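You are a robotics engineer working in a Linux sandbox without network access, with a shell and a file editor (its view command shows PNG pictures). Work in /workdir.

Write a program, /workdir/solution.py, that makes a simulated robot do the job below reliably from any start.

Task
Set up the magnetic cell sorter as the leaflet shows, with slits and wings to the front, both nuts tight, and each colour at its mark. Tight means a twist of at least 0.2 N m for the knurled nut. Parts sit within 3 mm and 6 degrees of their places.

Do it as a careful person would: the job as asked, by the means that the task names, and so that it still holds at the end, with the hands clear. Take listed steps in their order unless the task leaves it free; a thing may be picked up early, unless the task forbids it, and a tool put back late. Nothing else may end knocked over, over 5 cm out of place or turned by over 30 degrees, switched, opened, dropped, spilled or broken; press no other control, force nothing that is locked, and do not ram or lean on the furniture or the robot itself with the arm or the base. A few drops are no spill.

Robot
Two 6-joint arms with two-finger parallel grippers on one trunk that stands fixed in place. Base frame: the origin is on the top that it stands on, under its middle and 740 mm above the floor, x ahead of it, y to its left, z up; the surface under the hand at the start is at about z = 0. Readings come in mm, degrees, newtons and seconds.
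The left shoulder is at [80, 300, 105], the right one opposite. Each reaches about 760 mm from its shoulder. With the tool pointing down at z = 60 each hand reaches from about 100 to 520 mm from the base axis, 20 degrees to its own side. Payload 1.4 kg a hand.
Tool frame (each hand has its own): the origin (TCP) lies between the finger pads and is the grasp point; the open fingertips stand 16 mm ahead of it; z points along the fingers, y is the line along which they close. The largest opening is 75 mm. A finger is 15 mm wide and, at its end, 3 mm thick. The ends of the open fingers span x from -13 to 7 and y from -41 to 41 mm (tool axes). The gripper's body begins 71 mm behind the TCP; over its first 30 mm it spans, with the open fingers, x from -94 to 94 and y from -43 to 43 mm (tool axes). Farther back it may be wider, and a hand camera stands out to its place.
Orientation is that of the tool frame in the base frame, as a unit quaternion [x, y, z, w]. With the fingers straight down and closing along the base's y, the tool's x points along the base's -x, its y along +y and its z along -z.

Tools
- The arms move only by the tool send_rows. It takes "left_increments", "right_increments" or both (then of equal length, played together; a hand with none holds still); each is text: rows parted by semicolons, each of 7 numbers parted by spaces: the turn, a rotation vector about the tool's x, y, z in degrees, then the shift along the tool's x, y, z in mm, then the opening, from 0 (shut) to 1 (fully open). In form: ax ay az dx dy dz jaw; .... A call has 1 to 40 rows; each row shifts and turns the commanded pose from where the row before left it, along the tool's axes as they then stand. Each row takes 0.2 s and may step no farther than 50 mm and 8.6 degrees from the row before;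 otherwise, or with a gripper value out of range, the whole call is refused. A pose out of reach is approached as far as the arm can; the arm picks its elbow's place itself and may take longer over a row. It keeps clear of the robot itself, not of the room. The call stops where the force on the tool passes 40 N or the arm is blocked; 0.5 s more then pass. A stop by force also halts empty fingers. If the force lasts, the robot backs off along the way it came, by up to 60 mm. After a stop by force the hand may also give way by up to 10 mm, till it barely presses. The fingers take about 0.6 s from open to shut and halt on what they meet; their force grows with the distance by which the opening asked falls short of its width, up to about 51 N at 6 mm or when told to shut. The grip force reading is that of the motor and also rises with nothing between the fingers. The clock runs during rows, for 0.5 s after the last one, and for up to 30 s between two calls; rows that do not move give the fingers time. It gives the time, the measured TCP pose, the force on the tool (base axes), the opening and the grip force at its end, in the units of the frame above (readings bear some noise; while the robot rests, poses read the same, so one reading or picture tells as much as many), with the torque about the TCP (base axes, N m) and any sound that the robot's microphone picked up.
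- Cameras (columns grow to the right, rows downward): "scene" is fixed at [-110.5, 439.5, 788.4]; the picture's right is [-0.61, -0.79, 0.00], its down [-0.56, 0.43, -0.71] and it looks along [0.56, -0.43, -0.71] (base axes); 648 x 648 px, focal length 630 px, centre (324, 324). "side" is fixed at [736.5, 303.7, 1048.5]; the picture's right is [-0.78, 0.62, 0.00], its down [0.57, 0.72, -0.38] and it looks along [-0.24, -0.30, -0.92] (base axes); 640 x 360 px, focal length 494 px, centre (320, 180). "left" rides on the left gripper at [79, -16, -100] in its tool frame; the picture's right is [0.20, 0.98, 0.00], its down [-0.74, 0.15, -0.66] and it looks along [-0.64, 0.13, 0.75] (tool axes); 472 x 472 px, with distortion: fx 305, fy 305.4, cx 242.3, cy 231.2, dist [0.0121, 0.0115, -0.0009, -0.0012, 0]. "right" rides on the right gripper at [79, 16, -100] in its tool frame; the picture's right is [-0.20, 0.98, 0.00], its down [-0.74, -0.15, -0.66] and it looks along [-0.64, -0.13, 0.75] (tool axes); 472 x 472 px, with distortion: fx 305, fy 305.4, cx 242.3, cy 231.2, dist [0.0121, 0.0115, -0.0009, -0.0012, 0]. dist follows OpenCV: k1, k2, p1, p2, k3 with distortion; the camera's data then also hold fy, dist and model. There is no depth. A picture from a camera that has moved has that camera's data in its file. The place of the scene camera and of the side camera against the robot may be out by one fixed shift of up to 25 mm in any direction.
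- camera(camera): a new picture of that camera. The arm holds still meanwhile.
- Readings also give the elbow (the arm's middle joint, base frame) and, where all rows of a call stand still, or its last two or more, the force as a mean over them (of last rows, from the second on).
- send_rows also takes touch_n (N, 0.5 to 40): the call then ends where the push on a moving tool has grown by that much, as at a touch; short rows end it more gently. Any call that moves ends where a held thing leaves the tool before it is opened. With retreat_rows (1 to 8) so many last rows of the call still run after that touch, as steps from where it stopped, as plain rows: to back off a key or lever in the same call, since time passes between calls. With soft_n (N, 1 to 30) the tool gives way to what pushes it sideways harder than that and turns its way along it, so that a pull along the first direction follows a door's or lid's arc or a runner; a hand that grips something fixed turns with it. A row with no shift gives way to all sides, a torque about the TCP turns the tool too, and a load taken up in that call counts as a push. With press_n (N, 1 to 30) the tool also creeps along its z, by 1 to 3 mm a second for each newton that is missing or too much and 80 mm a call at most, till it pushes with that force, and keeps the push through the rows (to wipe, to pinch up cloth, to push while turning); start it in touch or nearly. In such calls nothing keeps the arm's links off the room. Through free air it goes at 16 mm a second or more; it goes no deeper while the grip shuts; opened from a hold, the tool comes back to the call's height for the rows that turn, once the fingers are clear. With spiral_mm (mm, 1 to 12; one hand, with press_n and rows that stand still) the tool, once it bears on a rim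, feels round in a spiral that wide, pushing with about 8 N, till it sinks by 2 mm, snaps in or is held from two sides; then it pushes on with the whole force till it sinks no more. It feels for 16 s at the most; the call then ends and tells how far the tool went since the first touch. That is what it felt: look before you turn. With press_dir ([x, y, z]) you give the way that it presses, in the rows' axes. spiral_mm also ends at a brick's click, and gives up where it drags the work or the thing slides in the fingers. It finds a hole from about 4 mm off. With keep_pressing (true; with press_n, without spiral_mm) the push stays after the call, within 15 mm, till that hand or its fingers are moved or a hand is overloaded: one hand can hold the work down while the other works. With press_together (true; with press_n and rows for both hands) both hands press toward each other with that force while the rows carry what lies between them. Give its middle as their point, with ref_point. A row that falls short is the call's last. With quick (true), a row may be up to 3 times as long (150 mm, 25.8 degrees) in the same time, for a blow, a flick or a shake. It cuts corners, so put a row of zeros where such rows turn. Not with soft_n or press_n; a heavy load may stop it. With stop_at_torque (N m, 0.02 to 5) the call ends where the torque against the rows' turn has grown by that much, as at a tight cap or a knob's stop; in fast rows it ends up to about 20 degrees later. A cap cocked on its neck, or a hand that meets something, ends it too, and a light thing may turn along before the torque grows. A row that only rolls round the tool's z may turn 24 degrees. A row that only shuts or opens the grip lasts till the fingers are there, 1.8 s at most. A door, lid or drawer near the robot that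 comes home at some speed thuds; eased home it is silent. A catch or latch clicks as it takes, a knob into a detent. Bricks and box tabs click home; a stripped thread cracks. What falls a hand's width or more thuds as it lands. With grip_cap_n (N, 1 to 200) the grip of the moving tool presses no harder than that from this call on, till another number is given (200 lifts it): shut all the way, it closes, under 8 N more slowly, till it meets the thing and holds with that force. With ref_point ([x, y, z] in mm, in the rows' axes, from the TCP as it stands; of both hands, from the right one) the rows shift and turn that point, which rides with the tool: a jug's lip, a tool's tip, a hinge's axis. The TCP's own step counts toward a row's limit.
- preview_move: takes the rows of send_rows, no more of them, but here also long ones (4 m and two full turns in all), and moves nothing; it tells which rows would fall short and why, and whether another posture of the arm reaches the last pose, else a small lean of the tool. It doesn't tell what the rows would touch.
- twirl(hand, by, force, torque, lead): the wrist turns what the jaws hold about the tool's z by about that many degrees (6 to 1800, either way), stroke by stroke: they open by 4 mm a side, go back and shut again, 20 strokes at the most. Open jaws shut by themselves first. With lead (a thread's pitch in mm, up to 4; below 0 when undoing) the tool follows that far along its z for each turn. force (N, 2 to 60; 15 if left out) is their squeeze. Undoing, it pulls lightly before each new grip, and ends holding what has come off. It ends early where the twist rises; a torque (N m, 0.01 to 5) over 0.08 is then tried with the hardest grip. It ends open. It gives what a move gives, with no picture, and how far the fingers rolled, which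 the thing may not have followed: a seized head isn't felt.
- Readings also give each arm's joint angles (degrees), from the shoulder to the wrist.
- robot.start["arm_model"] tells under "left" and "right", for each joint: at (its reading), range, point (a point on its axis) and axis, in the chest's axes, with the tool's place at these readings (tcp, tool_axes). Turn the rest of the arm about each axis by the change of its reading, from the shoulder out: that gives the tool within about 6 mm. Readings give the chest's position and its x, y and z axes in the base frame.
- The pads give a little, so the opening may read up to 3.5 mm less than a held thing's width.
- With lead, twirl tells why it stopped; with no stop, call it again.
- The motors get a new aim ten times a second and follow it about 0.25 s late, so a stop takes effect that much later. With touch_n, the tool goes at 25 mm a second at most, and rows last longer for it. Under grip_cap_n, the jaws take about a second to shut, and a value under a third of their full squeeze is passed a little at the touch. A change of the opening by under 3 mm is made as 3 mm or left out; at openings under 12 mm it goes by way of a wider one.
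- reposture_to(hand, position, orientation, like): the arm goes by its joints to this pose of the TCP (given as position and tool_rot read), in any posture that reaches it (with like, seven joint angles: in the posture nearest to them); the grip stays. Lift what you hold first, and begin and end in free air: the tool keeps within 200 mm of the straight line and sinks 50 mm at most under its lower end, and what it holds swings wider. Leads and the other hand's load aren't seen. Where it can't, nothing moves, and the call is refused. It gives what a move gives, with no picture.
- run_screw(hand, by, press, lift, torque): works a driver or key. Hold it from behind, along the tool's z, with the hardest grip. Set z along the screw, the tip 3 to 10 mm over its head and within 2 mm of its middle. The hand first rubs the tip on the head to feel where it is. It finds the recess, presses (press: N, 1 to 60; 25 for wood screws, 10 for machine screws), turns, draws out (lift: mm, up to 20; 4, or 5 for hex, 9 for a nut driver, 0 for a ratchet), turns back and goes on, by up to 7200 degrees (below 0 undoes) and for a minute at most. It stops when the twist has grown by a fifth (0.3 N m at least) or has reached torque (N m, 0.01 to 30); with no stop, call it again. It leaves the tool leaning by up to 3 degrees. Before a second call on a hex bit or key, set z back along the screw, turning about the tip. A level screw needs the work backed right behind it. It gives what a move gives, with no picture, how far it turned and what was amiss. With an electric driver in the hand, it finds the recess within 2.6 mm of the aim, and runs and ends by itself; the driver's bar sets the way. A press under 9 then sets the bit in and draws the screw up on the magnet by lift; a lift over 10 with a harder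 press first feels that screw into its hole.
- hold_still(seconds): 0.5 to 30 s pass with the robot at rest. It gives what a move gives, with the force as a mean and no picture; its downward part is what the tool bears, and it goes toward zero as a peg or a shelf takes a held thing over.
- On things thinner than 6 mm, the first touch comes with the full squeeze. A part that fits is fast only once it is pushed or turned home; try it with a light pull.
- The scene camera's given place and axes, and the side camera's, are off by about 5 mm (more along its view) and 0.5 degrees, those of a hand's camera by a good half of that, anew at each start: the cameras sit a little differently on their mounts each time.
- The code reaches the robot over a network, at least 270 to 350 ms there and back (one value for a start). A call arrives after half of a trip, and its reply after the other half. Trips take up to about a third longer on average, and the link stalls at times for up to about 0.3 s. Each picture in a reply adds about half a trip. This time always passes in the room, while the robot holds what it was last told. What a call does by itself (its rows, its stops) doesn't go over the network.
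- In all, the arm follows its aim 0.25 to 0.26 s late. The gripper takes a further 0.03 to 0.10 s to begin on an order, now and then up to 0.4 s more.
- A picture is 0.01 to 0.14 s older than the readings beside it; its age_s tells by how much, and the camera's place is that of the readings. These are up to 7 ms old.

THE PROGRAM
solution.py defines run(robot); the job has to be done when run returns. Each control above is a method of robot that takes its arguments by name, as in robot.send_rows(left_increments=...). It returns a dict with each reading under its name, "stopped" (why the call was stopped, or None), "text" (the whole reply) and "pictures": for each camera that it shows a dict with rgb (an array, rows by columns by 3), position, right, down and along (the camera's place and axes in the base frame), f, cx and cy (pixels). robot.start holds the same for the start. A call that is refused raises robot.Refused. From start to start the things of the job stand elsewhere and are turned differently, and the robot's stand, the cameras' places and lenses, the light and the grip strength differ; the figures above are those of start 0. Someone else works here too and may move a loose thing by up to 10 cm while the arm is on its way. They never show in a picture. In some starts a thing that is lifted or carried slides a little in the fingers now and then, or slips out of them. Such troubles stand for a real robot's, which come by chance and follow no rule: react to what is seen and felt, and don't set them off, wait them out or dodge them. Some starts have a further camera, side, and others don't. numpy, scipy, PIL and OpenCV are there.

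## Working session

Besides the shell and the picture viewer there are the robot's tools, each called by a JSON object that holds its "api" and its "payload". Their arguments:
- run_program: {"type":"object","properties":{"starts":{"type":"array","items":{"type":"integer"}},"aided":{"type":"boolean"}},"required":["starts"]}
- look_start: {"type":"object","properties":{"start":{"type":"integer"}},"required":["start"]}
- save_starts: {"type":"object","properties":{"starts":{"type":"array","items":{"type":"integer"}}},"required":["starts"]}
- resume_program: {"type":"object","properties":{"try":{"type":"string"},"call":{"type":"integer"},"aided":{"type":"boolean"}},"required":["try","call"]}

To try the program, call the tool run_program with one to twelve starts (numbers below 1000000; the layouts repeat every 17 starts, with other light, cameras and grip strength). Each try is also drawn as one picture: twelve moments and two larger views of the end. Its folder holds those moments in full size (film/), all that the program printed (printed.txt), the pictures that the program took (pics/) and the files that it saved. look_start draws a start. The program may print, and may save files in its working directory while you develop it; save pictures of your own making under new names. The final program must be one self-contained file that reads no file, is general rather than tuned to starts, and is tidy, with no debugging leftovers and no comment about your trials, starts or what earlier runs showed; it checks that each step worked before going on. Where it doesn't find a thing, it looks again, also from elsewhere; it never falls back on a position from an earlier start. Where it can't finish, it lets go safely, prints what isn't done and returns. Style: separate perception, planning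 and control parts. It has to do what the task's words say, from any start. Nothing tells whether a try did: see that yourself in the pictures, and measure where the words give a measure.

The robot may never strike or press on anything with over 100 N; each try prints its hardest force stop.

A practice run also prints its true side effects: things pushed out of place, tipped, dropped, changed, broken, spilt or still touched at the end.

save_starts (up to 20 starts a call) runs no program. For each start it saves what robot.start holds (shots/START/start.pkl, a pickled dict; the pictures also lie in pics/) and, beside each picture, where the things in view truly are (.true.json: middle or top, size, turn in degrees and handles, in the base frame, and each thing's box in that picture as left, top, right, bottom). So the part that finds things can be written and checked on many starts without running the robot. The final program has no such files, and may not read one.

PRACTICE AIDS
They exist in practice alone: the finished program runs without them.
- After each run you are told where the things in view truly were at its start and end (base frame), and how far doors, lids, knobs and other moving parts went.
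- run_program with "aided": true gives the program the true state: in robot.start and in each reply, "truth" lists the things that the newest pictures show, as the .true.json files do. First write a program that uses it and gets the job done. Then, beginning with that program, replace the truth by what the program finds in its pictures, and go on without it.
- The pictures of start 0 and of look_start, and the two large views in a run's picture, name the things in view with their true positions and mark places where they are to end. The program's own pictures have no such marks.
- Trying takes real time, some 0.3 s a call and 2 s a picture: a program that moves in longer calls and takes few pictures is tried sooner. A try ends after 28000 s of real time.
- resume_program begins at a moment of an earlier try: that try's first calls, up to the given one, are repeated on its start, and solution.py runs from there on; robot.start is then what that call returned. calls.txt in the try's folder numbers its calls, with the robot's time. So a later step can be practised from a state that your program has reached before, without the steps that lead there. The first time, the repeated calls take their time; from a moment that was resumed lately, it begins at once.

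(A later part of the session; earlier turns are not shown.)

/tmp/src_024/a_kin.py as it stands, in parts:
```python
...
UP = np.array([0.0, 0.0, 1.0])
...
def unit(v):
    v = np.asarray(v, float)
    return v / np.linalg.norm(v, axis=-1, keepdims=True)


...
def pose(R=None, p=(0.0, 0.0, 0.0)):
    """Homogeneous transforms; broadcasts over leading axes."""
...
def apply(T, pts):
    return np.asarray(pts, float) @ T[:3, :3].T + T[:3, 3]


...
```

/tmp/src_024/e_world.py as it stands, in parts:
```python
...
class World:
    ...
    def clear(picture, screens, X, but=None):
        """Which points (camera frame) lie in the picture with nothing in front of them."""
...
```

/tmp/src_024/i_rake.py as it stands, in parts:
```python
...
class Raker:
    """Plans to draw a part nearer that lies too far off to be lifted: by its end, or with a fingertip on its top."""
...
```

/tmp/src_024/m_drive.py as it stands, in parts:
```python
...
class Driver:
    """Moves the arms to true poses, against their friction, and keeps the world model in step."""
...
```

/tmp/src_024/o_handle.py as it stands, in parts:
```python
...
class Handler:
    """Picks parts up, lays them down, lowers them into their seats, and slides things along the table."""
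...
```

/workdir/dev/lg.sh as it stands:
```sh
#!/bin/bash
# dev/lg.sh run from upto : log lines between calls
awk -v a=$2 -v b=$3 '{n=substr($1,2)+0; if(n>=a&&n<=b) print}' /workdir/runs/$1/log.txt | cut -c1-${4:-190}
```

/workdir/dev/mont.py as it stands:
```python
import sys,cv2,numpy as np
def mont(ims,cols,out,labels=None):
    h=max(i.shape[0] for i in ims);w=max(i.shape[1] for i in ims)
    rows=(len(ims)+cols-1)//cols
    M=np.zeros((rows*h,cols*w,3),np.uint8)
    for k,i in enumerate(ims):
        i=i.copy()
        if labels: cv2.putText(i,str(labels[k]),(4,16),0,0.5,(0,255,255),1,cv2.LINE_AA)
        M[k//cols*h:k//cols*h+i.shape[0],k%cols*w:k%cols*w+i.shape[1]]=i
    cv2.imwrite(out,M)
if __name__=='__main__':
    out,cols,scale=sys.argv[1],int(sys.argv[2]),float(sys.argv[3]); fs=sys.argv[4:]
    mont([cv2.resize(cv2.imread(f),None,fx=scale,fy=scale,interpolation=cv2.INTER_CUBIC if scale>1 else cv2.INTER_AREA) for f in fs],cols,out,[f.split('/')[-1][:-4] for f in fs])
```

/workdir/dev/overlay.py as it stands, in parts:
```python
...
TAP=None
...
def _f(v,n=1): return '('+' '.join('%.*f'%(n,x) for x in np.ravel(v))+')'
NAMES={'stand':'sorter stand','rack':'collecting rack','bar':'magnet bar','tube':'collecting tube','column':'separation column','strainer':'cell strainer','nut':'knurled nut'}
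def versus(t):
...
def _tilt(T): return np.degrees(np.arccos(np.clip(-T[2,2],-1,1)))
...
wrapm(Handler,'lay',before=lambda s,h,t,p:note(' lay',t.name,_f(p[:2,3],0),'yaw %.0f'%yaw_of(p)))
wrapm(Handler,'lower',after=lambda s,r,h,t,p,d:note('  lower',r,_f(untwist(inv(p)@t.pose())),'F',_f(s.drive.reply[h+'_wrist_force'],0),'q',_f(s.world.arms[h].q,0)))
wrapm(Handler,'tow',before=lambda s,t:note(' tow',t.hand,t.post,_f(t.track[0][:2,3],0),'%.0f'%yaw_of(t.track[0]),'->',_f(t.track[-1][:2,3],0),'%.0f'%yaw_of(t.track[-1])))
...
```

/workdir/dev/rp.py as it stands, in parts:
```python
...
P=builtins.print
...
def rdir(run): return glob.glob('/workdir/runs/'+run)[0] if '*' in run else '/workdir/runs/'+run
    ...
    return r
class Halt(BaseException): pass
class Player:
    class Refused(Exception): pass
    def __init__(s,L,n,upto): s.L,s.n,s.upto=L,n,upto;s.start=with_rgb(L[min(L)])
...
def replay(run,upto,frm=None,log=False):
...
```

```bash
cd /workdir && for s in 17 20 22 23 24 25 27 28 31 32 33; do echo "== $s"; grep " rake \|scraped\|STOP" runs/024_start$s/log.txt | grep -v "out of reach" | sed 's/stopped in //; s/; the commanded.*//; s/(hand on something outside)//' | cut -c1-130 | head -24; done
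```

```text
== 17
[34 68s]  rake left rack tip tilt 47 (683 93) 60 -> (597 132) 133
[55 119s]   scraped (572 128) 110 err(10 -6 -0) yaw 179 F (4 -2 0)
[79 172s]  rake right nut tip tilt 59 (706 -127) -0 -> (672 -107) -0
[92 198s]   scraped (665 -105) 0 err(5 -4 -0) F (6 3 -0)
== 20
[33 63s]  rake left bar tip tilt 70 (767 39) 175 -> (685 82) 153
[39 98s] STOP row 3 (left hand): the arm was blocked 
[40 101s] STOP row 8 (left hand): the arm was blocked 
[51 122s]  rake left bar tip tilt 62 (754 45) 174 -> (704 59) 159
[57 139s] STOP row 3 (left hand): the arm was blocked 
[58 142s] STOP row 9 (left hand): the arm was blocked 
[68 159s]  rake left bar tip tilt 70 (753 44) 174 -> (689 146) 174
[79 177s]   scraped (743 61) 174 err(-1 14 0) yaw -1 F (-2 1 0)
[86 188s]  rake left bar tip tilt 66 (745 49) 175 -> (696 76) 162
[92 203s] STOP row 3 (left hand): the arm was blocked 
[93 206s] STOP row 8 (left hand): the arm was blocked 
[105 226s]  rake right nut tip tilt 52 (708 -115) 0 -> (628 -116) 0
[117 251s]   scraped (684 -131) -0 err(4 2 -0) F (-14 -5 -1)
== 22
[32 65s]  rake left bar tip tilt 64 (789 66) -80 -> (687 111) -34
[40 106s] STOP row 3 (left hand): the arm was blocked 
[41 109s] STOP row 8 (left hand): the arm was blocked 
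[51 128s]  rake left bar tip tilt 70 (785 68) -79 -> (701 102) -37
[58 146s] STOP row 3 (left hand): the arm was blocked 
[59 149s] STOP row 7 (left hand): the arm was blocked 
[69 169s]  rake left bar tip tilt 52 (769 72) -71 -> (664 187) -33
[78 186s] STOP row 3 (left hand): the arm was blocked 
[81 190s]   scraped (753 85) -57 err(1 4 -0) yaw -0 F (-7 1 0)
[89 206s]  rake left bar tip tilt 47 (750 85) -57 -> (670 147) -27
[97 220s] STOP row 7 (left hand): the arm was blocked 
[107 236s]  rake right nut tip tilt 66 (754 -140) -0 -> (695 -86) -0
[117 261s]   scraped (749 -130) 0 err(-4 13 -0) F (-7 -3 -0)
[124 279s]  rake right nut tip tilt 64 (754 -138) 0 -> (675 -121) 0
[139 306s]   scraped (715 -129) 0 err(-17 27 -3) TILT 45 F (2 1 0)
[146 320s]  rake right nut tip tilt 62 (731 -156) 80 -> (651 -152) 80
[155 340s]   scraped (731 -155) 80 err(1 19 3) F (3 1 0)
[162 355s]  rake right nut tip tilt 59 (730 -163) -141 -> (673 -144) -141
[175 380s]   scraped (730 -164) -141 err(-1 6 1) F (5 1 1)
[221 487s]  rake right nut tip tilt 59 (731 -164) -0 -> (671 -164) -0
[231 510s]   scraped (725 -160) 0 err(-7 10 -0) F (5 2 1)
[238 524s]  rake right nut tip tilt 59 (732 -164) -0 -> (672 -163) -0
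[247 545s]   scraped (725 -158) 0 err(-8 11 -0) F (-10 -4 -0)
[254 559s]  rake right nut tip tilt 56 (732 -163) 0 -> (692 -156) 0
== 23
[74 183s]  rake right nut tip tilt 70 (765 -89) 0 -> (705 -91) 0
[85 208s]   scraped (764 -89) 0 err(28 8 -0) F (-7 -3 -2)
[92 224s]  rake right nut tip tilt 62 (740 -93) 0 -> (662 -111) 0
[106 250s]   scraped (667 -103) -0 err(-1 8 -0) F (-6 -3 -0)
[174 391s] STOP row 7 (right hand): the held thing left the tool
== 24
[36 68s]  rake left rack tip tilt 56 (728 98) 67 -> (639 177) -25
[66 135s]   scraped (605 219) 45 err(2 1 -0) yaw 180 F (-1 -1 1)
[133 284s]  rake right nut tip tilt 56 (733 -61) 0 -> (673 -62) 0
[144 308s]   scraped (713 -61) 0 err(-66 4 -0) F (-12 -4 1)
[151 322s]  rake right nut tip tilt 59 (730 -65) -179 -> (671 -74) -179
[160 344s]   scraped (710 -68) -178 err(-77 -3 6) F (-9 -2 -1)
[168 363s]  rake right nut tip tilt 56 (714 -70) -105 -> (537 -104) -105
[194 410s]   scraped (528 -109) -104 err(-253 -52 5) F (3 1 -0)
[221 466s]  rake right nut tip tilt 68 (782 -62) 0 -> (743 -59) 0
[234 493s]   scraped (773 -60) 0 err(8 2 -6) TILT 90 F (-2 -1 0)
[242 510s]  rake right nut tip tilt 62 (778 -62) 173 -> (738 -64) 173
[254 539s]   scraped (738 -65) 172 err(-12 -3 4) TILT 180 F (-2 -1 0)
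[280 597s]  rake right nut tip tilt 64 (746 -58) 82 -> (586 -48) 82
[292 621s]   scraped (716 -55) 82 err(-2 8 0) TILT 180 F (8 4 0)
[299 635s]  rake left nut tip tilt 64 (722 -61) -20 -> (617 -3) -20
[323 677s]   scraped (626 -5) -26 err(3 2 -0) TILT 180 F (3 -2 -1)
== 25
[33 66s]  rake right nut tip tilt 52 (692 -75) -0 -> (636 -95) -0
[49 114s]   scraped (640 -92) 0 err(-123 -53 -0) F (3 1 -1)
[56 127s]  rake right nut tip tilt 66 (766 -38) 0 -> (726 -42) 0
[66 150s]   scraped (722 -43) 0 err(5 3 -0) F (1 1 -2)
[73 169s]  rake right nut tip tilt 52 (721 -45) -0 -> (662 -36) -0
[87 196s]   scraped (655 -42) 0 err(5 2 0) F (5 2 -0)
== 27
[34 66s]  rake right nut tip tilt 52 (727 -78) 0 -> (687 -79) 0
[44 107s]   scraped (684 -83) 0 err(-5 4 -0) F (0 1 -0)
[589 1210s] STOP row 5 (right hand): the held thing left the tool
== 28
[33 65s]  rake left rack tip tilt 42 (724 73) 111 -> (618 112) 179
[50 113s]   scraped (640 72) 145 err(-2 3 -0) yaw 179 F (-5 1 -0)
[57 126s]  rake right nut tip tilt 47 (723 -109) -0 -> (683 -110) -0
[69 152s]   scraped (673 -115) 0 err(11 -1 -0) F (-1 -0 -1)
== 31
[32 64s]  rake left rack tip tilt 70 (787 52) 159 -> (720 185) 113
[54 118s]   scraped (723 192) 152 err(5 -0 -0) yaw 0 F (1 0 -0)
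[61 131s]  rake right blue strainer tip tilt 52 (162 302) -0 -> (181 267) -0
[74 160s]   scraped (179 262) -0 err(23 219 -0) F (1 1 -0)
[79 168s]  rake right nut tip tilt 42 (705 -93) 0 -> (612 -128) 0
[96 200s]   scraped (603 -130) -0 err(9 -4 -3) TILT 37 F (4 1 0)
== 32
[32 63s]  rake right bar tip tilt 47 (727 -12) -168 -> (696 -25) -157
[37 93s] STOP row 2 (right hand): the arm was blocked 
[38 96s] STOP row 8 (right hand): the arm was blocked 
[49 117s]  rake left bar tip tilt 62 (735 -17) -162 -> (682 -15) -178
[54 132s] STOP row 3 (left hand): the arm was blocked 
[57 136s]   scraped (735 -17) -162 err(63 1 -0) yaw 2 F (-1 0 -1)
[542 1040s]  rake right nut tip tilt 47 (680 -124) 0 -> (640 -130) 0
[552 1056s]   scraped (649 -130) 0 err(34 5 -3) TILT 45 F (-8 -2 -1)
== 33
[34 65s]  rake left bar tip tilt 62 (761 17) 0 -> (664 67) -29
[40 99s] STOP row 3 (left hand): the arm was blocked 
[41 102s] STOP row 8 (left hand): the arm was blocked 
[52 121s]  rake left bar gripped tilt 44 (737 27) -6 -> (678 81) -6
[71 163s]  rake right nut tip tilt 66 (763 -37) -0 -> (704 -42) -0
[88 195s]   scraped (707 -47) -0 err(-2 -1 -0) F (1 2 0)
[96 208s]  rake right nut tip tilt 52 (707 -48) -0 -> (648 -62) -0
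[109 233s]   scraped (645 -68) -0 err(-2 -1 0) F (-5 -2 -1)
```

```bash
cd /workdir; cat > /tmp/a.py <<'EOF'
exec(open('/workdir/dev/rp.py').read())
import re
TIP=Raker.TIP
def nuts(r):
    T=r.get('truth');T=T['things'] if isinstance(T,dict) else T
    return [(np.array(x['centre']),x['tilt']) for x in T or () if x['name']=='knurled nut']
rec=[]
_send=Driver.send
def send(s,h,aims,*a,**k):
    r=_send(s,h,aims,*a,**k);rec.append((TAP.n,s.world.arms[h].pose(),s.reply[h+'_wrist_force'],s.world.arms[h].q.copy()));return r
Driver.send=send
_lay=Handler.lay_fingers_on
def lay(s,h,t,p):
    r=_lay(s,h,t,p);rec.append(('lay',t.pose().copy(),r,p));return r
Handler.lay_fingers_on=lay
for st in sys.argv[1:]:
    run='024_start'+st
    lines=open(rdir(run)+'/log.txt').read().split('\n')
    for i,l in enumerate(lines):
        if ' rake ' in l and 'nut tip' in l:
            n0=int(l[1:].split()[0]);e=next((x for x in lines[i:] if 'scraped' in x),None)
            if e is None: continue
            n1=int(e[1:].split()[0]);rec.clear();replay(run,n1,n0)
            k=[j for j,r in enumerate(rec) if isinstance(r[0],str)]
            if not k: P(st,n0,'no replay');continue
            _,N,tools,p=rec[k[0]];d=-unit((tools[1]-tools[0])[:3,3]);sd=np.cross(UP,d)
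            def rel(T):
                C=apply(T,TIP);w=np.exp(C[:,2].min()-C[:,2]);c=(w[:,None]*C).sum(0)/w.sum()-N[:3,3];return '(%.0f %.0f %.0f)'%(c@d,c@sd,c[2])
            loc=next((x for x in lines[i:] if 'locate nut' in x),'')
            P(st,n0,'tilt %.0f jaw %.2f J3 %.0f'%(_tilt(tools[0]),tools[0][2,1],rec[k[0]-1][3][2]),'plan',rel(tools[0]),'|',*[rel(r[1]) for r in rec[k[0]-3:k[0]]],'|',*[rel(r[1]) for r in rec[k[0]+1:k[0]+5] if not isinstance(r[0],str)],'moved %.0f'%np.linalg.norm(np.array(re.findall(r'\((-?\d+) (-?\d+) ',loc)[0],float)-N[:2,3]),re.findall(r'up \S+',loc),re.findall('TILT \d+',loc))
EOF
(OMP_NUM_THREADS=1 python -W ignore /tmp/a.py 22 17 20 23 27 > /tmp/o1.txt 2>&1 &  OMP_NUM_THREADS=1 python -W ignore /tmp/a.py 24 25 28 31 32 33 > /tmp/o2.txt 2>&1; wait); cat /tmp/o1.txt /tmp/o2.txt | cut -c1-220
```

```text
Traceback (most recent call last):
  File "/tmp/a.py", line 23, in <module>
    n1=int(e[1:].split()[0]);rec.clear();replay(run,n1,n0)
                                         ~~~~~~^^^^^^^^^^^
  File "<string>", line 50, in replay
  File "/workdir/dev/overlay.py", line 13, in loads
    def loads(f): return U_(io.BytesIO(zlib.decompress(open(f,'rb').read()))).load()
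                         ~~~~~~~~~~~~~~~~~~~~~~~~~~~~~~~~~~~~~~~~~~~~~~~~~~~~~~~~~^^
AttributeError: Can't get attribute 'Refused' on <module '__main__' from '/tmp/a.py'>
Traceback (most recent call last):
  File "/tmp/a.py", line 23, in <module>
    n1=int(e[1:].split()[0]);rec.clear();replay(run,n1,n0)
                                         ~~~~~~^^^^^^^^^^^
  File "<string>", line 50, in replay
  File "/workdir/dev/overlay.py", line 13, in loads
    def loads(f): return U_(io.BytesIO(zlib.decompress(open(f,'rb').read()))).load()
                         ~~~~~~~~~~~~~~~~~~~~~~~~~~~~~~~~~~~~~~~~~~~~~~~~~~~~~~~~~^^
AttributeError: Can't get attribute 'Refused' on <module '__main__' from '/tmp/a.py'>
```

```bash
cd /workdir && sed -i 's/^class Halt(BaseException): pass/class Halt(BaseException): pass\nclass Refused(Exception): pass/; s/^    class Refused(Exception): pass/    Refused=Refused/' dev/rp.py && (OMP_NUM_THREADS=1 python -W ignore /tmp/a.py 22 17 20 23 27 > /tmp/o1.txt 2>&1 &  OMP_NUM_THREADS=1 python -W ignore /tmp/a.py 24 25 28 31 32 33 > /tmp/o2.txt 2>&1; wait); cat /tmp/o1.txt /tmp/o2.txt | cut -c1-220
```

```text
22 107 tilt 66 jaw 0.65 J3 39 plan (3 1 16) | (4 3 23) (3 4 18) (-0 -1 13) | (-26 -2 0) (-26 -4 -5) moved 1 ['up 1.00'] []
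22 124 tilt 64 jaw 0.45 J3 28 plan (18 6 16) | (21 8 34) (19 10 16) (16 8 12) | (-12 5 10) (-33 -0 2) (-34 -1 1) moved 29 ['up 0.71'] ['TILT 45']
22 146 tilt 62 jaw -0.23 J3 33 plan (20 6 21) | (19 7 27) (22 7 29) (10 4 9) | (-16 9 5) (-16 11 7) moved 8 ['up -1.00'] []
22 162 tilt 59 jaw 0.22 J3 29 plan (11 -0 -5) | (16 2 18) (13 1 -1) (7 -2 -5) | (-14 2 3) (-18 -1 -4) moved 1 ['up 1.00'] []
22 221 tilt 59 jaw 0.22 J3 30 plan (7 -2 16) | (7 -1 19) (12 -0 14) (11 -0 13) | (-27 -2 1) (-28 -3 2) moved 1 ['up 1.00'] []
22 238 tilt 59 jaw 0.22 J3 31 plan (7 -2 16) | (6 -2 20) (10 -1 28) (-2 -3 11) | (-30 -10 2) (-30 -11 3) moved 1 ['up 1.00'] []
22 254 tilt 56 jaw 0.21 J3 33 plan (3 0 16) | (4 1 22) (3 1 11) (-0 -0 10) | (-25 -3 11) (-46 -3 11) (-46 -4 11) moved 49 ['up 1.00'] []
22 273 tilt 52 jaw -0.20 J3 46 plan (19 0 16) | (20 1 24) (20 0 19) (13 -1 10) | (-12 -5 10) (-33 -5 9) (-53 -6 10) (-52 -6 12) moved 72 ['up 1.00'] []
17 79 tilt 59 jaw 0.61 J3 39 plan (19 0 16) | (19 -1 21) (19 1 16) (17 -0 13) | (-7 -1 13) (-29 -1 11) (-26 -6 9) moved 45 ['up 1.00'] []
20 105 tilt 52 jaw 0.39 J3 33 plan (19 0 16) | (22 8 24) (23 6 13) (17 8 13) | (-12 6 2) (-5 16 11) moved 24 ['up 1.00'] []
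23 74 tilt 70 jaw 0.66 J3 38 plan (19 0 16) | (18 0 19) (18 0 14) (17 0 13) | (-5 -2 12) (-5 -2 15) moved 25 ['up 1.00'] []
23 92 tilt 62 jaw 0.62 J3 39 plan (18 -6 16) | (18 -6 23) (19 -6 13) (17 -6 12) | (-9 -6 12) (-30 -6 14) (-50 -7 12) (-50 -7 11) moved 69 ['up 1.00'] []
27 34 tilt 52 jaw -0.79 J3 46 plan (18 6 16) | (18 5 22) (19 6 10) (18 6 11) | (-8 1 12) (-28 0 12) (-27 -1 12) moved 44 ['up 1.00'] []
24 133 tilt 56 jaw 0.59 J3 34 plan (3 1 16) | (1 1 22) (1 5 13) (0 4 15) | (-32 3 -1) (-37 4 0) moved 5 ['up 0.01'] []
24 151 tilt 59 jaw 0.22 J3 33 plan (3 4 15) | (1 5 18) (3 6 13) (-6 4 13) | (-36 3 -13) (-37 4 -15) moved 16 ['up 0.02'] []
24 168 tilt 56 jaw 0.00 J3 34 plan (11 -7 12) | (11 -6 18) (11 -6 5) (10 -6 7) | (-20 -9 5) (-40 -8 6) (-60 -9 5) (-79 -8 7) moved 186 ['up 0.00'] []
24 221 tilt 68 jaw 0.93 J3 31 plan (15 0 16) | (15 0 20) (14 1 11) (12 1 10) | (-9 -2 12) (-33 -2 -4) (-32 -3 -3) moved 4 ['up 0.01'] ['TILT 90']
24 242 tilt 62 jaw 0.85 J3 34 plan (7 1 13) | (6 1 15) (7 1 6) (5 0 4) | (-19 -3 7) (-41 -3 -1) (-42 -4 -3) moved 32 ['up -1.00'] ['TILT 180']
24 280 tilt 64 jaw 0.64 J3 35 plan (19 -0 -5) | (19 1 -2) (18 -0 -8) (15 -2 -7) | (-7 -4 -7) (-5 -4 -6) moved 24 ['up -1.00'] ['TILT 180']
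24 299 tilt 64 jaw 0.90 J3 24 plan (17 -1 -5) | (15 -0 -0) (21 1 -4) (18 1 -6) | (-22 2 -46) (-26 4 -1) (-45 4 -1) (-64 4 -1) moved 114 ['up -1.00'] ['TILT 180']
25 33 tilt 52 jaw 0.00 J3 39 plan (19 0 16) | (17 1 20) (19 1 11) (18 1 13) | (-11 1 13) (-33 1 12) (-59 1 1) (-60 1 -0) moved 94 ['up 1.00'] []
25 56 tilt 66 jaw 0.91 J3 41 plan (19 -0 16) | (19 0 24) (18 0 13) (17 -0 12) | (-8 0 13) (-28 0 12) (-29 -2 13) moved 47 ['up 1.00'] []
25 73 tilt 52 jaw 0.79 J3 41 plan (19 -0 16) | (19 -0 21) (18 2 11) (18 3 11) | (-10 -3 11) (-30 -2 11) (-49 -3 11) (-49 -4 13) moved 67 ['up 1.00'] []
28 57 tilt 47 jaw 0.71 J3 45 plan (19 0 16) | (20 1 22) (20 -3 10) (19 -2 10) | (-11 -6 6) (-32 -6 5) (-31 -8 5) moved 60 ['up 1.00'] []
31 79 tilt 42 jaw 0.65 J3 36 plan (18 -6 16) | (18 -5 18) (18 -7 16) (14 -7 10) | (-16 -4 4) (-35 -4 4) (-56 -4 4) (-76 -4 4) moved 108 ['up 1.00'] ['TILT 37']
32 542 tilt 47 jaw 0.37 J3 40 plan (19 0 16) | (21 0 18) (23 0 15) (12 -0 12) | (-12 -2 12) (-41 -3 2) (-43 -3 1) moved 67 ['up 0.70'] ['TILT 45']
33 71 tilt 66 jaw 0.91 J3 38 plan (19 0 16) | (17 -1 14) (17 -2 11) (14 -1 14) | (-5 -4 14) (-24 -4 15) (-42 -5 14) (-43 -8 14) moved 57 ['up 1.00'] []
33 96 tilt 52 jaw 0.79 J3 48 plan (19 0 16) | (19 2 23) (19 2 10) (19 1 12) | (-8 -0 12) (-27 -1 12) (-47 -2 11) (-46 -3 12) moved 64 ['up 1.00'] []
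```

```bash
cd /workdir && dev/lg.sh 024_start24 320 960 170 | grep  ">>\|grasp.*nut\|lay nut\|locate\|wrench True" | grep -v tube | head -40; echo; dev/lg.sh 024_start27 545 665 190 | grep -v "look s" | head -50
```

```text
[331 694s]  locate nut True (627 -6 15) yaw 57 up -1.00 err(4 1 -1) TILT 180
[331 694s] >> Taking the rack.
[527 1029s] >> Taking the bar.
[556 1074s] >> Laying the nut down for another grip.
[556 1074s]  grasp right nut (529 -116 12) tilt 20 grip (-7 -0 13) q (19 51 57 62 73 -54)
[566 1094s]  lay nut (108 108) yaw -75
[575 1109s] >> Taking the nut.
[575 1109s]  grasp left nut (110 104 12) tilt 10 grip (-7 0 11) q (78 8 122 60 89 4)
[594 1150s] >> Tightening the nut.
[744 1473s]   wrench True 0.78
[748 1478s] >> Laying the nut down for another grip.
[748 1478s]  grasp right nut (627 -5 7) tilt 47 grip (12 -6 -2) q (27 53 63 18 90 -0)
[757 1496s]  lay nut (256 -283) yaw 135
[771 1520s] >> Trouble: the nut is not where it was expected.
[779 1532s]  locate nut True (248 -279 -0) yaw -0 up 1.00 err(6 1 -0)
[779 1532s] >> Taking the nut.
[779 1532s]  grasp left nut (248 -279 8) tilt 35 grip (-2 6 18) q (73 56 50 40 88 -1)
[798 1578s] >> Tightening the nut.
[950 1904s]   wrench True 0.64
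[954 1909s] >> Taking the column.

[552 1140s]   wrench False 0.07
[555 1142s]   look left seen 9 missed [] | nut True err(-247 155 142) stand True err(-5 2 0) yaw -0 (-98.5 10.3 141.6)
[559 1151s]   shut 25.8
[568 1171s]   wrench False 0.33
[571 1173s]   look left seen 10 missed [] | nut True err(-247 155 141) stand True err(-5 2 0) yaw -0 (-98.5 10.2 141.2)
[573 1180s]   shut 25.8
[577 1188s]   wrench True 0.63
[580 1190s]   look left seen 3 missed [] | nut True err(-247 155 141) stand None err(-5 2 0) yaw -0 (-98.2 10.3 141.0)
[581 1193s] >> Taking the nut.
[581 1193s]  grasp right nut (683 -84 8) tilt 47 grip (-7 -2 17) q (20 59 54 22 94 3)
[584 1201s]   look right seen 1 missed [] | nut True err(-6 3 -0) stand None err(-5 2 0) yaw -0 (682.6 -84.1 -0.0)
[587 1207s]   shut 25.2
[589 1210s] STOP stopped in row 5 (right hand): the held thing left the tool; the commanded pose is now the measured one
[589 1210s] >> Trouble: stopped in row 5 (right hand): the held thing left the tool; the commanded pose is now the measured one.
[598 1222s]   look right seen 0 missed [] | nut None  stand None err(-5 2 0) yaw -0
[600 1228s]   look right seen 1 missed [] | nut None  stand None err(-5 2 0) yaw -0
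[600 1228s]  locate nut True (652 -68 -0) yaw -0 up 1.00 err(-6 1 -0) TILT 180
[600 1228s] >> Taking the nut.
[600 1228s]  grasp right nut (652 -68 8) tilt 44 grip (-5 -5 18) q (18 58 54 30 72 -20)
[602 1235s]   look right seen 0 missed ['nut'] | nut False err(-6 1 -0) TILT 180 stand None err(-4 2 0) yaw -0 (651.7 -67.8 -0.0)
[602 1235s] >> Trouble: the nut is not where it was expected.
[608 1243s]   look right seen 1 missed [] | nut True err(-7 2 -0) TILT 180 stand None err(-5 1 0) yaw -0 (651.2 -67.3 -0.0)
[610 1249s]   look right seen 2 missed [] | nut True err(-8 2 -0) TILT 180 stand None err(-4 1 0) yaw -0 (650.5 -66.8 -0.0)
[610 1249s]  locate nut True (653 -67 16) yaw 48 up -1.00 err(-5 1 0) TILT 180
[610 1249s] >> Trouble: no nut can be brought to its seat.
[616 1266s]   look right seen 2 missed [] | nut True err(-2 4 0) TILT 180 stand None err(-5 1 0) yaw -0 (656.1 -64.7 16.2)
[618 1273s]   look right seen 1 missed [] | nut True err(-2 4 0) TILT 180 stand None err(-5 1 0) yaw -0 (656.4 -64.9 16.2)
[618 1273s]  locate nut True (657 -65 15) yaw -50 up -1.00 err(-1 4 -1) TILT 180
[618 1273s] >> Setting the yellow strainer aside.
[618 1273s]  grasp right yellow strainer (96 -144 14) tilt 0 grip (0 -0 24) q (74 -13 139 54 89 29)
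[620 1286s]   look right seen 4 missed [] | yellow strainer True err(-5 -0 -0) stand None err(-5 1 0) yaw -0
[623 1292s]   shut 21.4
[625 1295s]  lay yellow strainer (380 -320) yaw -45
[627 1299s]   look right seen 1 missed [] | yellow strainer True err(-5 0 -0) stand None err(-5 1 0) yaw -0 (-1.2 0.1 23.2)
[633 1308s]   look right seen 1 missed [] | yellow strainer True err(-5 1 -0) stand None err(-4 1 0) yaw -0
[633 1308s] >> Setting the green strainer aside.
[633 1308s]  grasp left green strainer (492 172 14) tilt 30 grip (-2 1 23) q (17 25 101 25 91 1)
[636 1320s]   look left seen 2 missed [] | green strainer True err(-5 1 0) stand None err(-4 1 0) yaw -0
[640 1327s]   shut 21.4
[642 1330s]  lay green strainer (200 -200) yaw -75
[645 1339s]   look left seen 2 missed [] | green strainer True err(-4 -0 -1) stand None err(-4 1 0) yaw -0 (15.1 -0.2 22.3)
[653 1350s]   look left seen 2 missed [] | green strainer True err(-4 0 0) stand None err(-4 1 0) yaw -0
[653 1350s] >> Trouble: no nut can be brought to its seat.
[659 1362s]   look left seen 2 missed [] | green strainer True err(-4 1 0) stand None err(-4 1 0) yaw -0
[662 1371s]   look right seen 4 missed [] | green strainer True err(-4 1 0) stand True err(-4 1 0) yaw -0
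[662 1371s]  locate green strainer True (200 -201 0) yaw 0 up 1.00 err(-4 1 0)
[662 1371s] >> Trouble: no nut can be brought to its seat.
```

```bash
cd /workdir && dev/lg.sh 024_start22 552 600 190 | grep -v "look s" | head -24; echo; dev/lg.sh 024_start23 32 60 190 | grep -v "look s" | head -14; echo ...;  dev/lg.sh 024_start23 155 400 190 | grep -v "look s\|unsettled" | head -70
```

```text
[555 1136s]   look left seen 12 missed [] | yellow tube True err(-1 3 -0) stand True err(-1 3 0) yaw 1
[555 1136s] >> Laying the bar down for another grip.
[555 1136s]  grasp left bar (706 105 15) tilt 47 grip (-70 -0 19) q (9 54 59 26 65 -26)
[557 1141s]   look left seen 3 missed [] | bar True err(-2 5 -0) yaw 1 stand None err(-1 3 0) yaw 1
[561 1147s]   unsettled (-0.1 1.2 -1.7 1.0 -0.1 0.5)
[562 1148s]   shut 35.9
[564 1151s]  lay bar (440 -200) yaw -60
[566 1156s]   look left seen 3 missed [] | bar True err(1 6 0) yaw -0 TILT 4 stand None err(-1 3 0) yaw 1 (-30.8 -0.0 65.6)
[567 1159s] STOP stopped in row 4 (left hand): the held thing left the tool; the commanded pose is now the measured one
[567 1159s] >> Trouble: stopped in row 4 (left hand): the held thing left the tool; the commanded pose is now the measured one.
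[576 1171s]   look left seen 0 missed [] | bar None  stand None err(-1 3 0) yaw 1
[579 1181s]   look right seen 2 missed [] | bar None  stand None err(-1 3 0) yaw 1
[579 1181s]  locate bar True (432 -196 0) yaw -60 up 1.00 err(0 5 0) yaw 1
[579 1181s] >> Laying the bar down for another grip.
[579 1181s]  grasp right bar (432 -196 15) tilt 8 grip (-1 -0 21) q (12 31 89 58 97 73)
[581 1186s]   look right seen 1 missed ['bar'] | bar False err(-58 -3 0) yaw 2 stand None err(-1 3 0) yaw 1
[581 1186s] >> Trouble: the bar is not where it was expected.
[587 1193s]   look right seen 1 missed ['bar'] | bar False err(-58 -3 0) yaw 2 stand None err(-1 3 0) yaw 1
[589 1197s]   look right seen 4 missed ['bar'] | bar False err(-58 -3 0) yaw 2 stand None err(-1 3 0) yaw 1
[589 1197s]  locate bar True (490 -188 -0) yaw -62 up 1.00 err(-0 5 -0) yaw 0
[589 1197s] >> Laying the bar down for another grip.
[589 1197s]  grasp right bar (490 -188 15) tilt 20 grip (-2 -0 21) q (16 41 72 63 109 77)
[591 1202s]   look right seen 3 missed [] | bar True err(0 5 0) yaw 0 stand None err(-1 3 0) yaw 1
[595 1209s]   shut 35.9

[32 65s] survey: unknown [] stand err(4 3 -0) yaw 0 rack err(3 4 -0) yaw -180 bar err(3 4 0) yaw 0 lying []
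[32 65s] >> Setting the bar aside.
[32 65s]  grasp right bar (645 -10 15) tilt 47 grip (24 0 19) q (32 61 47 30 111 22)
[34 98s]   look right seen 5 missed [] | bar True err(2 4 0) yaw 0 stand None err(3 3 -0) yaw 0
[38 104s]   unsettled (1.1 0.7 0.8 0.5 0.4 0.4)
[39 106s]   shut 35.9
[41 110s]  lay bar (380 -320) yaw 180
[41 110s]   no way right (32 60 43 36 114 18) (-5 -21 151 4 86 -3)
[41 110s]   no way right (32 60 43 36 114 18) (-5 -21 151 4 86 -3)
[41 110s] >> Trouble: there is no free way.
[42 123s] >> Putting the bar back.
[42 123s]  lay bar (644 -10) yaw -179
[44 126s]   look right seen 1 missed [] | bar True err(3 3 2) yaw 0 stand None err(3 3 -0) yaw 0 (-3.5 0.4 29.3)
[48 131s]   unsettled (-2.3 0.5 2.7 -0.0 0.4 0.3)
...
[155 355s]  lay rack (350 100) yaw 100
[157 358s]   look left seen 12 missed [] | rack True err(4 2 -0) yaw -179 stand True err(5 2 0) yaw -0 (-0.4 -0.4 38.6)
[163 367s]   look left seen 14 missed [] | rack True err(4 4 0) yaw -180 stand True err(5 2 0) yaw -0
[163 367s] >> Taking the rack.
[163 367s]  grasp right rack (351 101 18) tilt 15 grip (-21 0 29) q (53 49 57 64 78 -46)
[166 378s]   look right seen 7 missed [] | rack True err(4 2 -0) yaw -180 stand None err(5 2 0) yaw -0
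[171 385s]   shut 37.8
[174 391s] STOP stopped in row 7 (right hand): the held thing left the tool; the commanded pose is now the measured one
[174 391s] >> Trouble: stopped in row 7 (right hand): the held thing left the tool; the commanded pose is now the measured one.
[183 402s]   look right seen 11 missed [] | rack None  stand True err(4 2 0) yaw -0
[185 407s]   look right seen 8 missed [] | rack None  stand True err(4 2 0) yaw -0
[185 407s]  locate rack True (344 32 -0) yaw 89 up 1.00 err(-3 0 -0) yaw 180
[185 407s] >> Laying the rack down for another grip.
[185 407s]  grasp left rack (344 32 18) tilt 25 grip (55 0 29) q (34 12 113 41 69 -55)
[189 420s]   look left seen 12 missed [] | rack True err(4 4 -0) yaw 180 stand True err(4 2 0) yaw -0
[191 425s]   shut 37.8
[193 428s]  lay rack (350 70) yaw 100
[195 430s]   look left seen 11 missed [] | rack True err(4 3 -1) yaw 180 stand True err(4 2 0) yaw -0 (-38.7 0.2 47.9)
[204 442s]   look left seen 14 missed [] | rack True err(4 4 -0) yaw 180 stand True err(4 2 0) yaw -0
[204 442s] >> Taking the rack.
[204 442s]  grasp right rack (350 71 18) tilt 35 grip (37 0 28) q (50 38 80 38 63 -43)
[207 451s]   look right seen 6 missed ['rack'] | rack False err(18 49 -0) yaw -179 stand None err(4 2 0) yaw -0
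[207 451s] >> Trouble: the rack is not where it was expected.
[213 458s]   look right seen 9 missed [] | rack True err(-1 40 -0) yaw -180 stand None err(4 2 0) yaw -0
[216 468s]   look left seen 15 missed [] | rack True err(-2 44 -0) yaw -180 stand True err(4 2 0) yaw -0
[216 468s]  locate rack True (330 66 -0) yaw 99 up 1.00 err(-2 44 -0) yaw -180
[216 468s] >> Laying the rack down for another grip.
[216 468s]  grasp left rack (330 66 18) tilt 20 grip (68 -0 36) q (32 3 121 43 74 -47)
[218 473s]   look left seen 13 missed [] | rack True err(-2 45 -0) yaw 180 stand True err(4 2 0) yaw -0
[221 479s] >> Trouble: the fingers met 0 mm in place of 38 mm.
[228 487s]   look left seen 16 missed [] | rack True err(-2 44 -0) yaw -180 stand True err(4 2 0) yaw -0
[230 492s]   look left seen 9 missed [] | rack True err(-2 44 -0) yaw -180 stand True err(4 2 0) yaw -0
[230 492s]  locate rack True (330 66 -0) yaw 99 up 1.00 err(-2 44 -0) yaw -180
[230 492s] >> Laying the rack down for another grip.
[230 492s]  grasp right rack (330 66 18) tilt 44 grip (-69 -0 35) q (37 19 110 28 51 -54)
[233 502s]   look right seen 12 missed [] | rack True err(-2 42 -0) yaw -180 stand True err(4 2 0) yaw -0
[235 507s]   shut 37.8
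[237 510s]  lay rack (500 70) yaw 40
[239 515s]   look right seen 5 missed [] | rack True err(34 27 -1) yaw 180 stand True err(4 2 0) yaw -0 (-26.8 0.7 72.1)
[248 527s]   look right seen 5 missed [] | rack True err(32 26 0) yaw -179 stand None err(5 2 0) yaw -0
[248 527s] >> Taking the rack.
[248 527s]  grasp right rack (501 70 18) tilt 40 grip (17 0 28) q (40 50 62 28 89 0)
[250 530s]   look right seen 2 missed [] | rack True err(33 27 0) yaw -180 stand None err(4 2 0) yaw -0
[254 537s]   shut 37.8
[260 550s]   look right seen 8 missed [] | rack None err(32 28 -2) yaw -179 TILT 4 stand True err(4 2 0) yaw -0 (30.1 0.0 12.0)
[270 564s]   lower False (-2.2 10.6 6.7 3.3 0.4 -0.9) F (-8 6 8) q (25 1 128 16 77 -17)
[274 568s]   look right seen 7 missed [] | rack None err(33 28 -2) yaw -179 TILT 4 stand None err(4 2 0) yaw -0 (30.1 0.0 12.0)
[276 572s]   look left seen 4 missed ['rack'] | rack False err(33 28 -1) yaw -179 TILT 4 stand True err(4 2 0) yaw -0 (30.1 0.0 12.0)
[287 589s]   lower False (-0.7 5.1 6.6 1.5 -0.1 -0.9) F (-10 8 7) q (25 0 128 15 78 -18)
[291 593s]   look right seen 7 missed [] | rack None err(34 27 -2) yaw -179 stand None err(2 7 0) yaw -2 (30.1 0.0 12.0)
[301 606s]   lower False (2.0 0.7 6.4 0.2 -0.5 0.1) F (-8 7 7) q (25 0 128 14 79 -20)
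[305 609s]   look right seen 7 missed [] | rack None err(33 27 -2) yaw -178 stand None err(2 7 0) yaw -3 (30.1 0.0 12.0)
[315 622s]   lower False (-1.1 -0.5 6.3 0.1 0.2 -0.1) F (-7 4 7) q (25 1 128 15 79 -20)
[319 626s]   look right seen 7 missed [] | rack None err(33 27 -2) yaw -178 stand None err(2 8 0) yaw -3 (30.1 0.0 12.0)
[323 633s]   lower False (-0.0 0.4 6.4 0.1 0.1 0.1) F (-7 6 7) q (25 1 128 15 79 -20)
[327 637s]   look right seen 7 missed [] | rack None err(33 27 -2) yaw -178 stand None err(2 8 0) yaw -3 (30.1 0.0 12.0)
[337 650s]   lower False (1.8 -2.2 6.5 -0.2 -0.1 0.1) F (-5 4 7) q (25 1 128 15 79 -20)
[338 652s] >> Trouble: the rack does not go into its seat.
[338 652s]   no way right (25 -0 125 19 79 -20) (0 -8 42 85 90 0)
[341 660s] STOP out of reach
[341 660s] >> Putting the rack back.
[341 660s]  lay rack (502 71) yaw 40
[345 667s]   look right seen 0 missed [] | rack None err(31 31 1) yaw -179 TILT 7 stand None err(2 8 0) yaw -3 (30.1 0.0 12.0)
[354 680s]   look right seen 2 missed [] | rack True err(33 28 0) yaw -179 stand None err(2 8 0) yaw -3
[354 680s] >> Laying the rack down for another grip.
[354 680s]  grasp right rack (509 71 18) tilt 30 grip (-23 -0 28) q (40 52 56 44 90 1)
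[356 684s]   look right seen 2 missed [] | rack True err(33 28 0) yaw -180 stand None err(2 8 0) yaw -3
[359 690s]   shut 37.8
[361 693s]  lay rack (440 -230) yaw 40
[363 698s]   look right seen 2 missed [] | rack None err(32 27 2) yaw -180 stand True err(4 7 0) yaw -1 (-3.4 -0.0 36.8)
```

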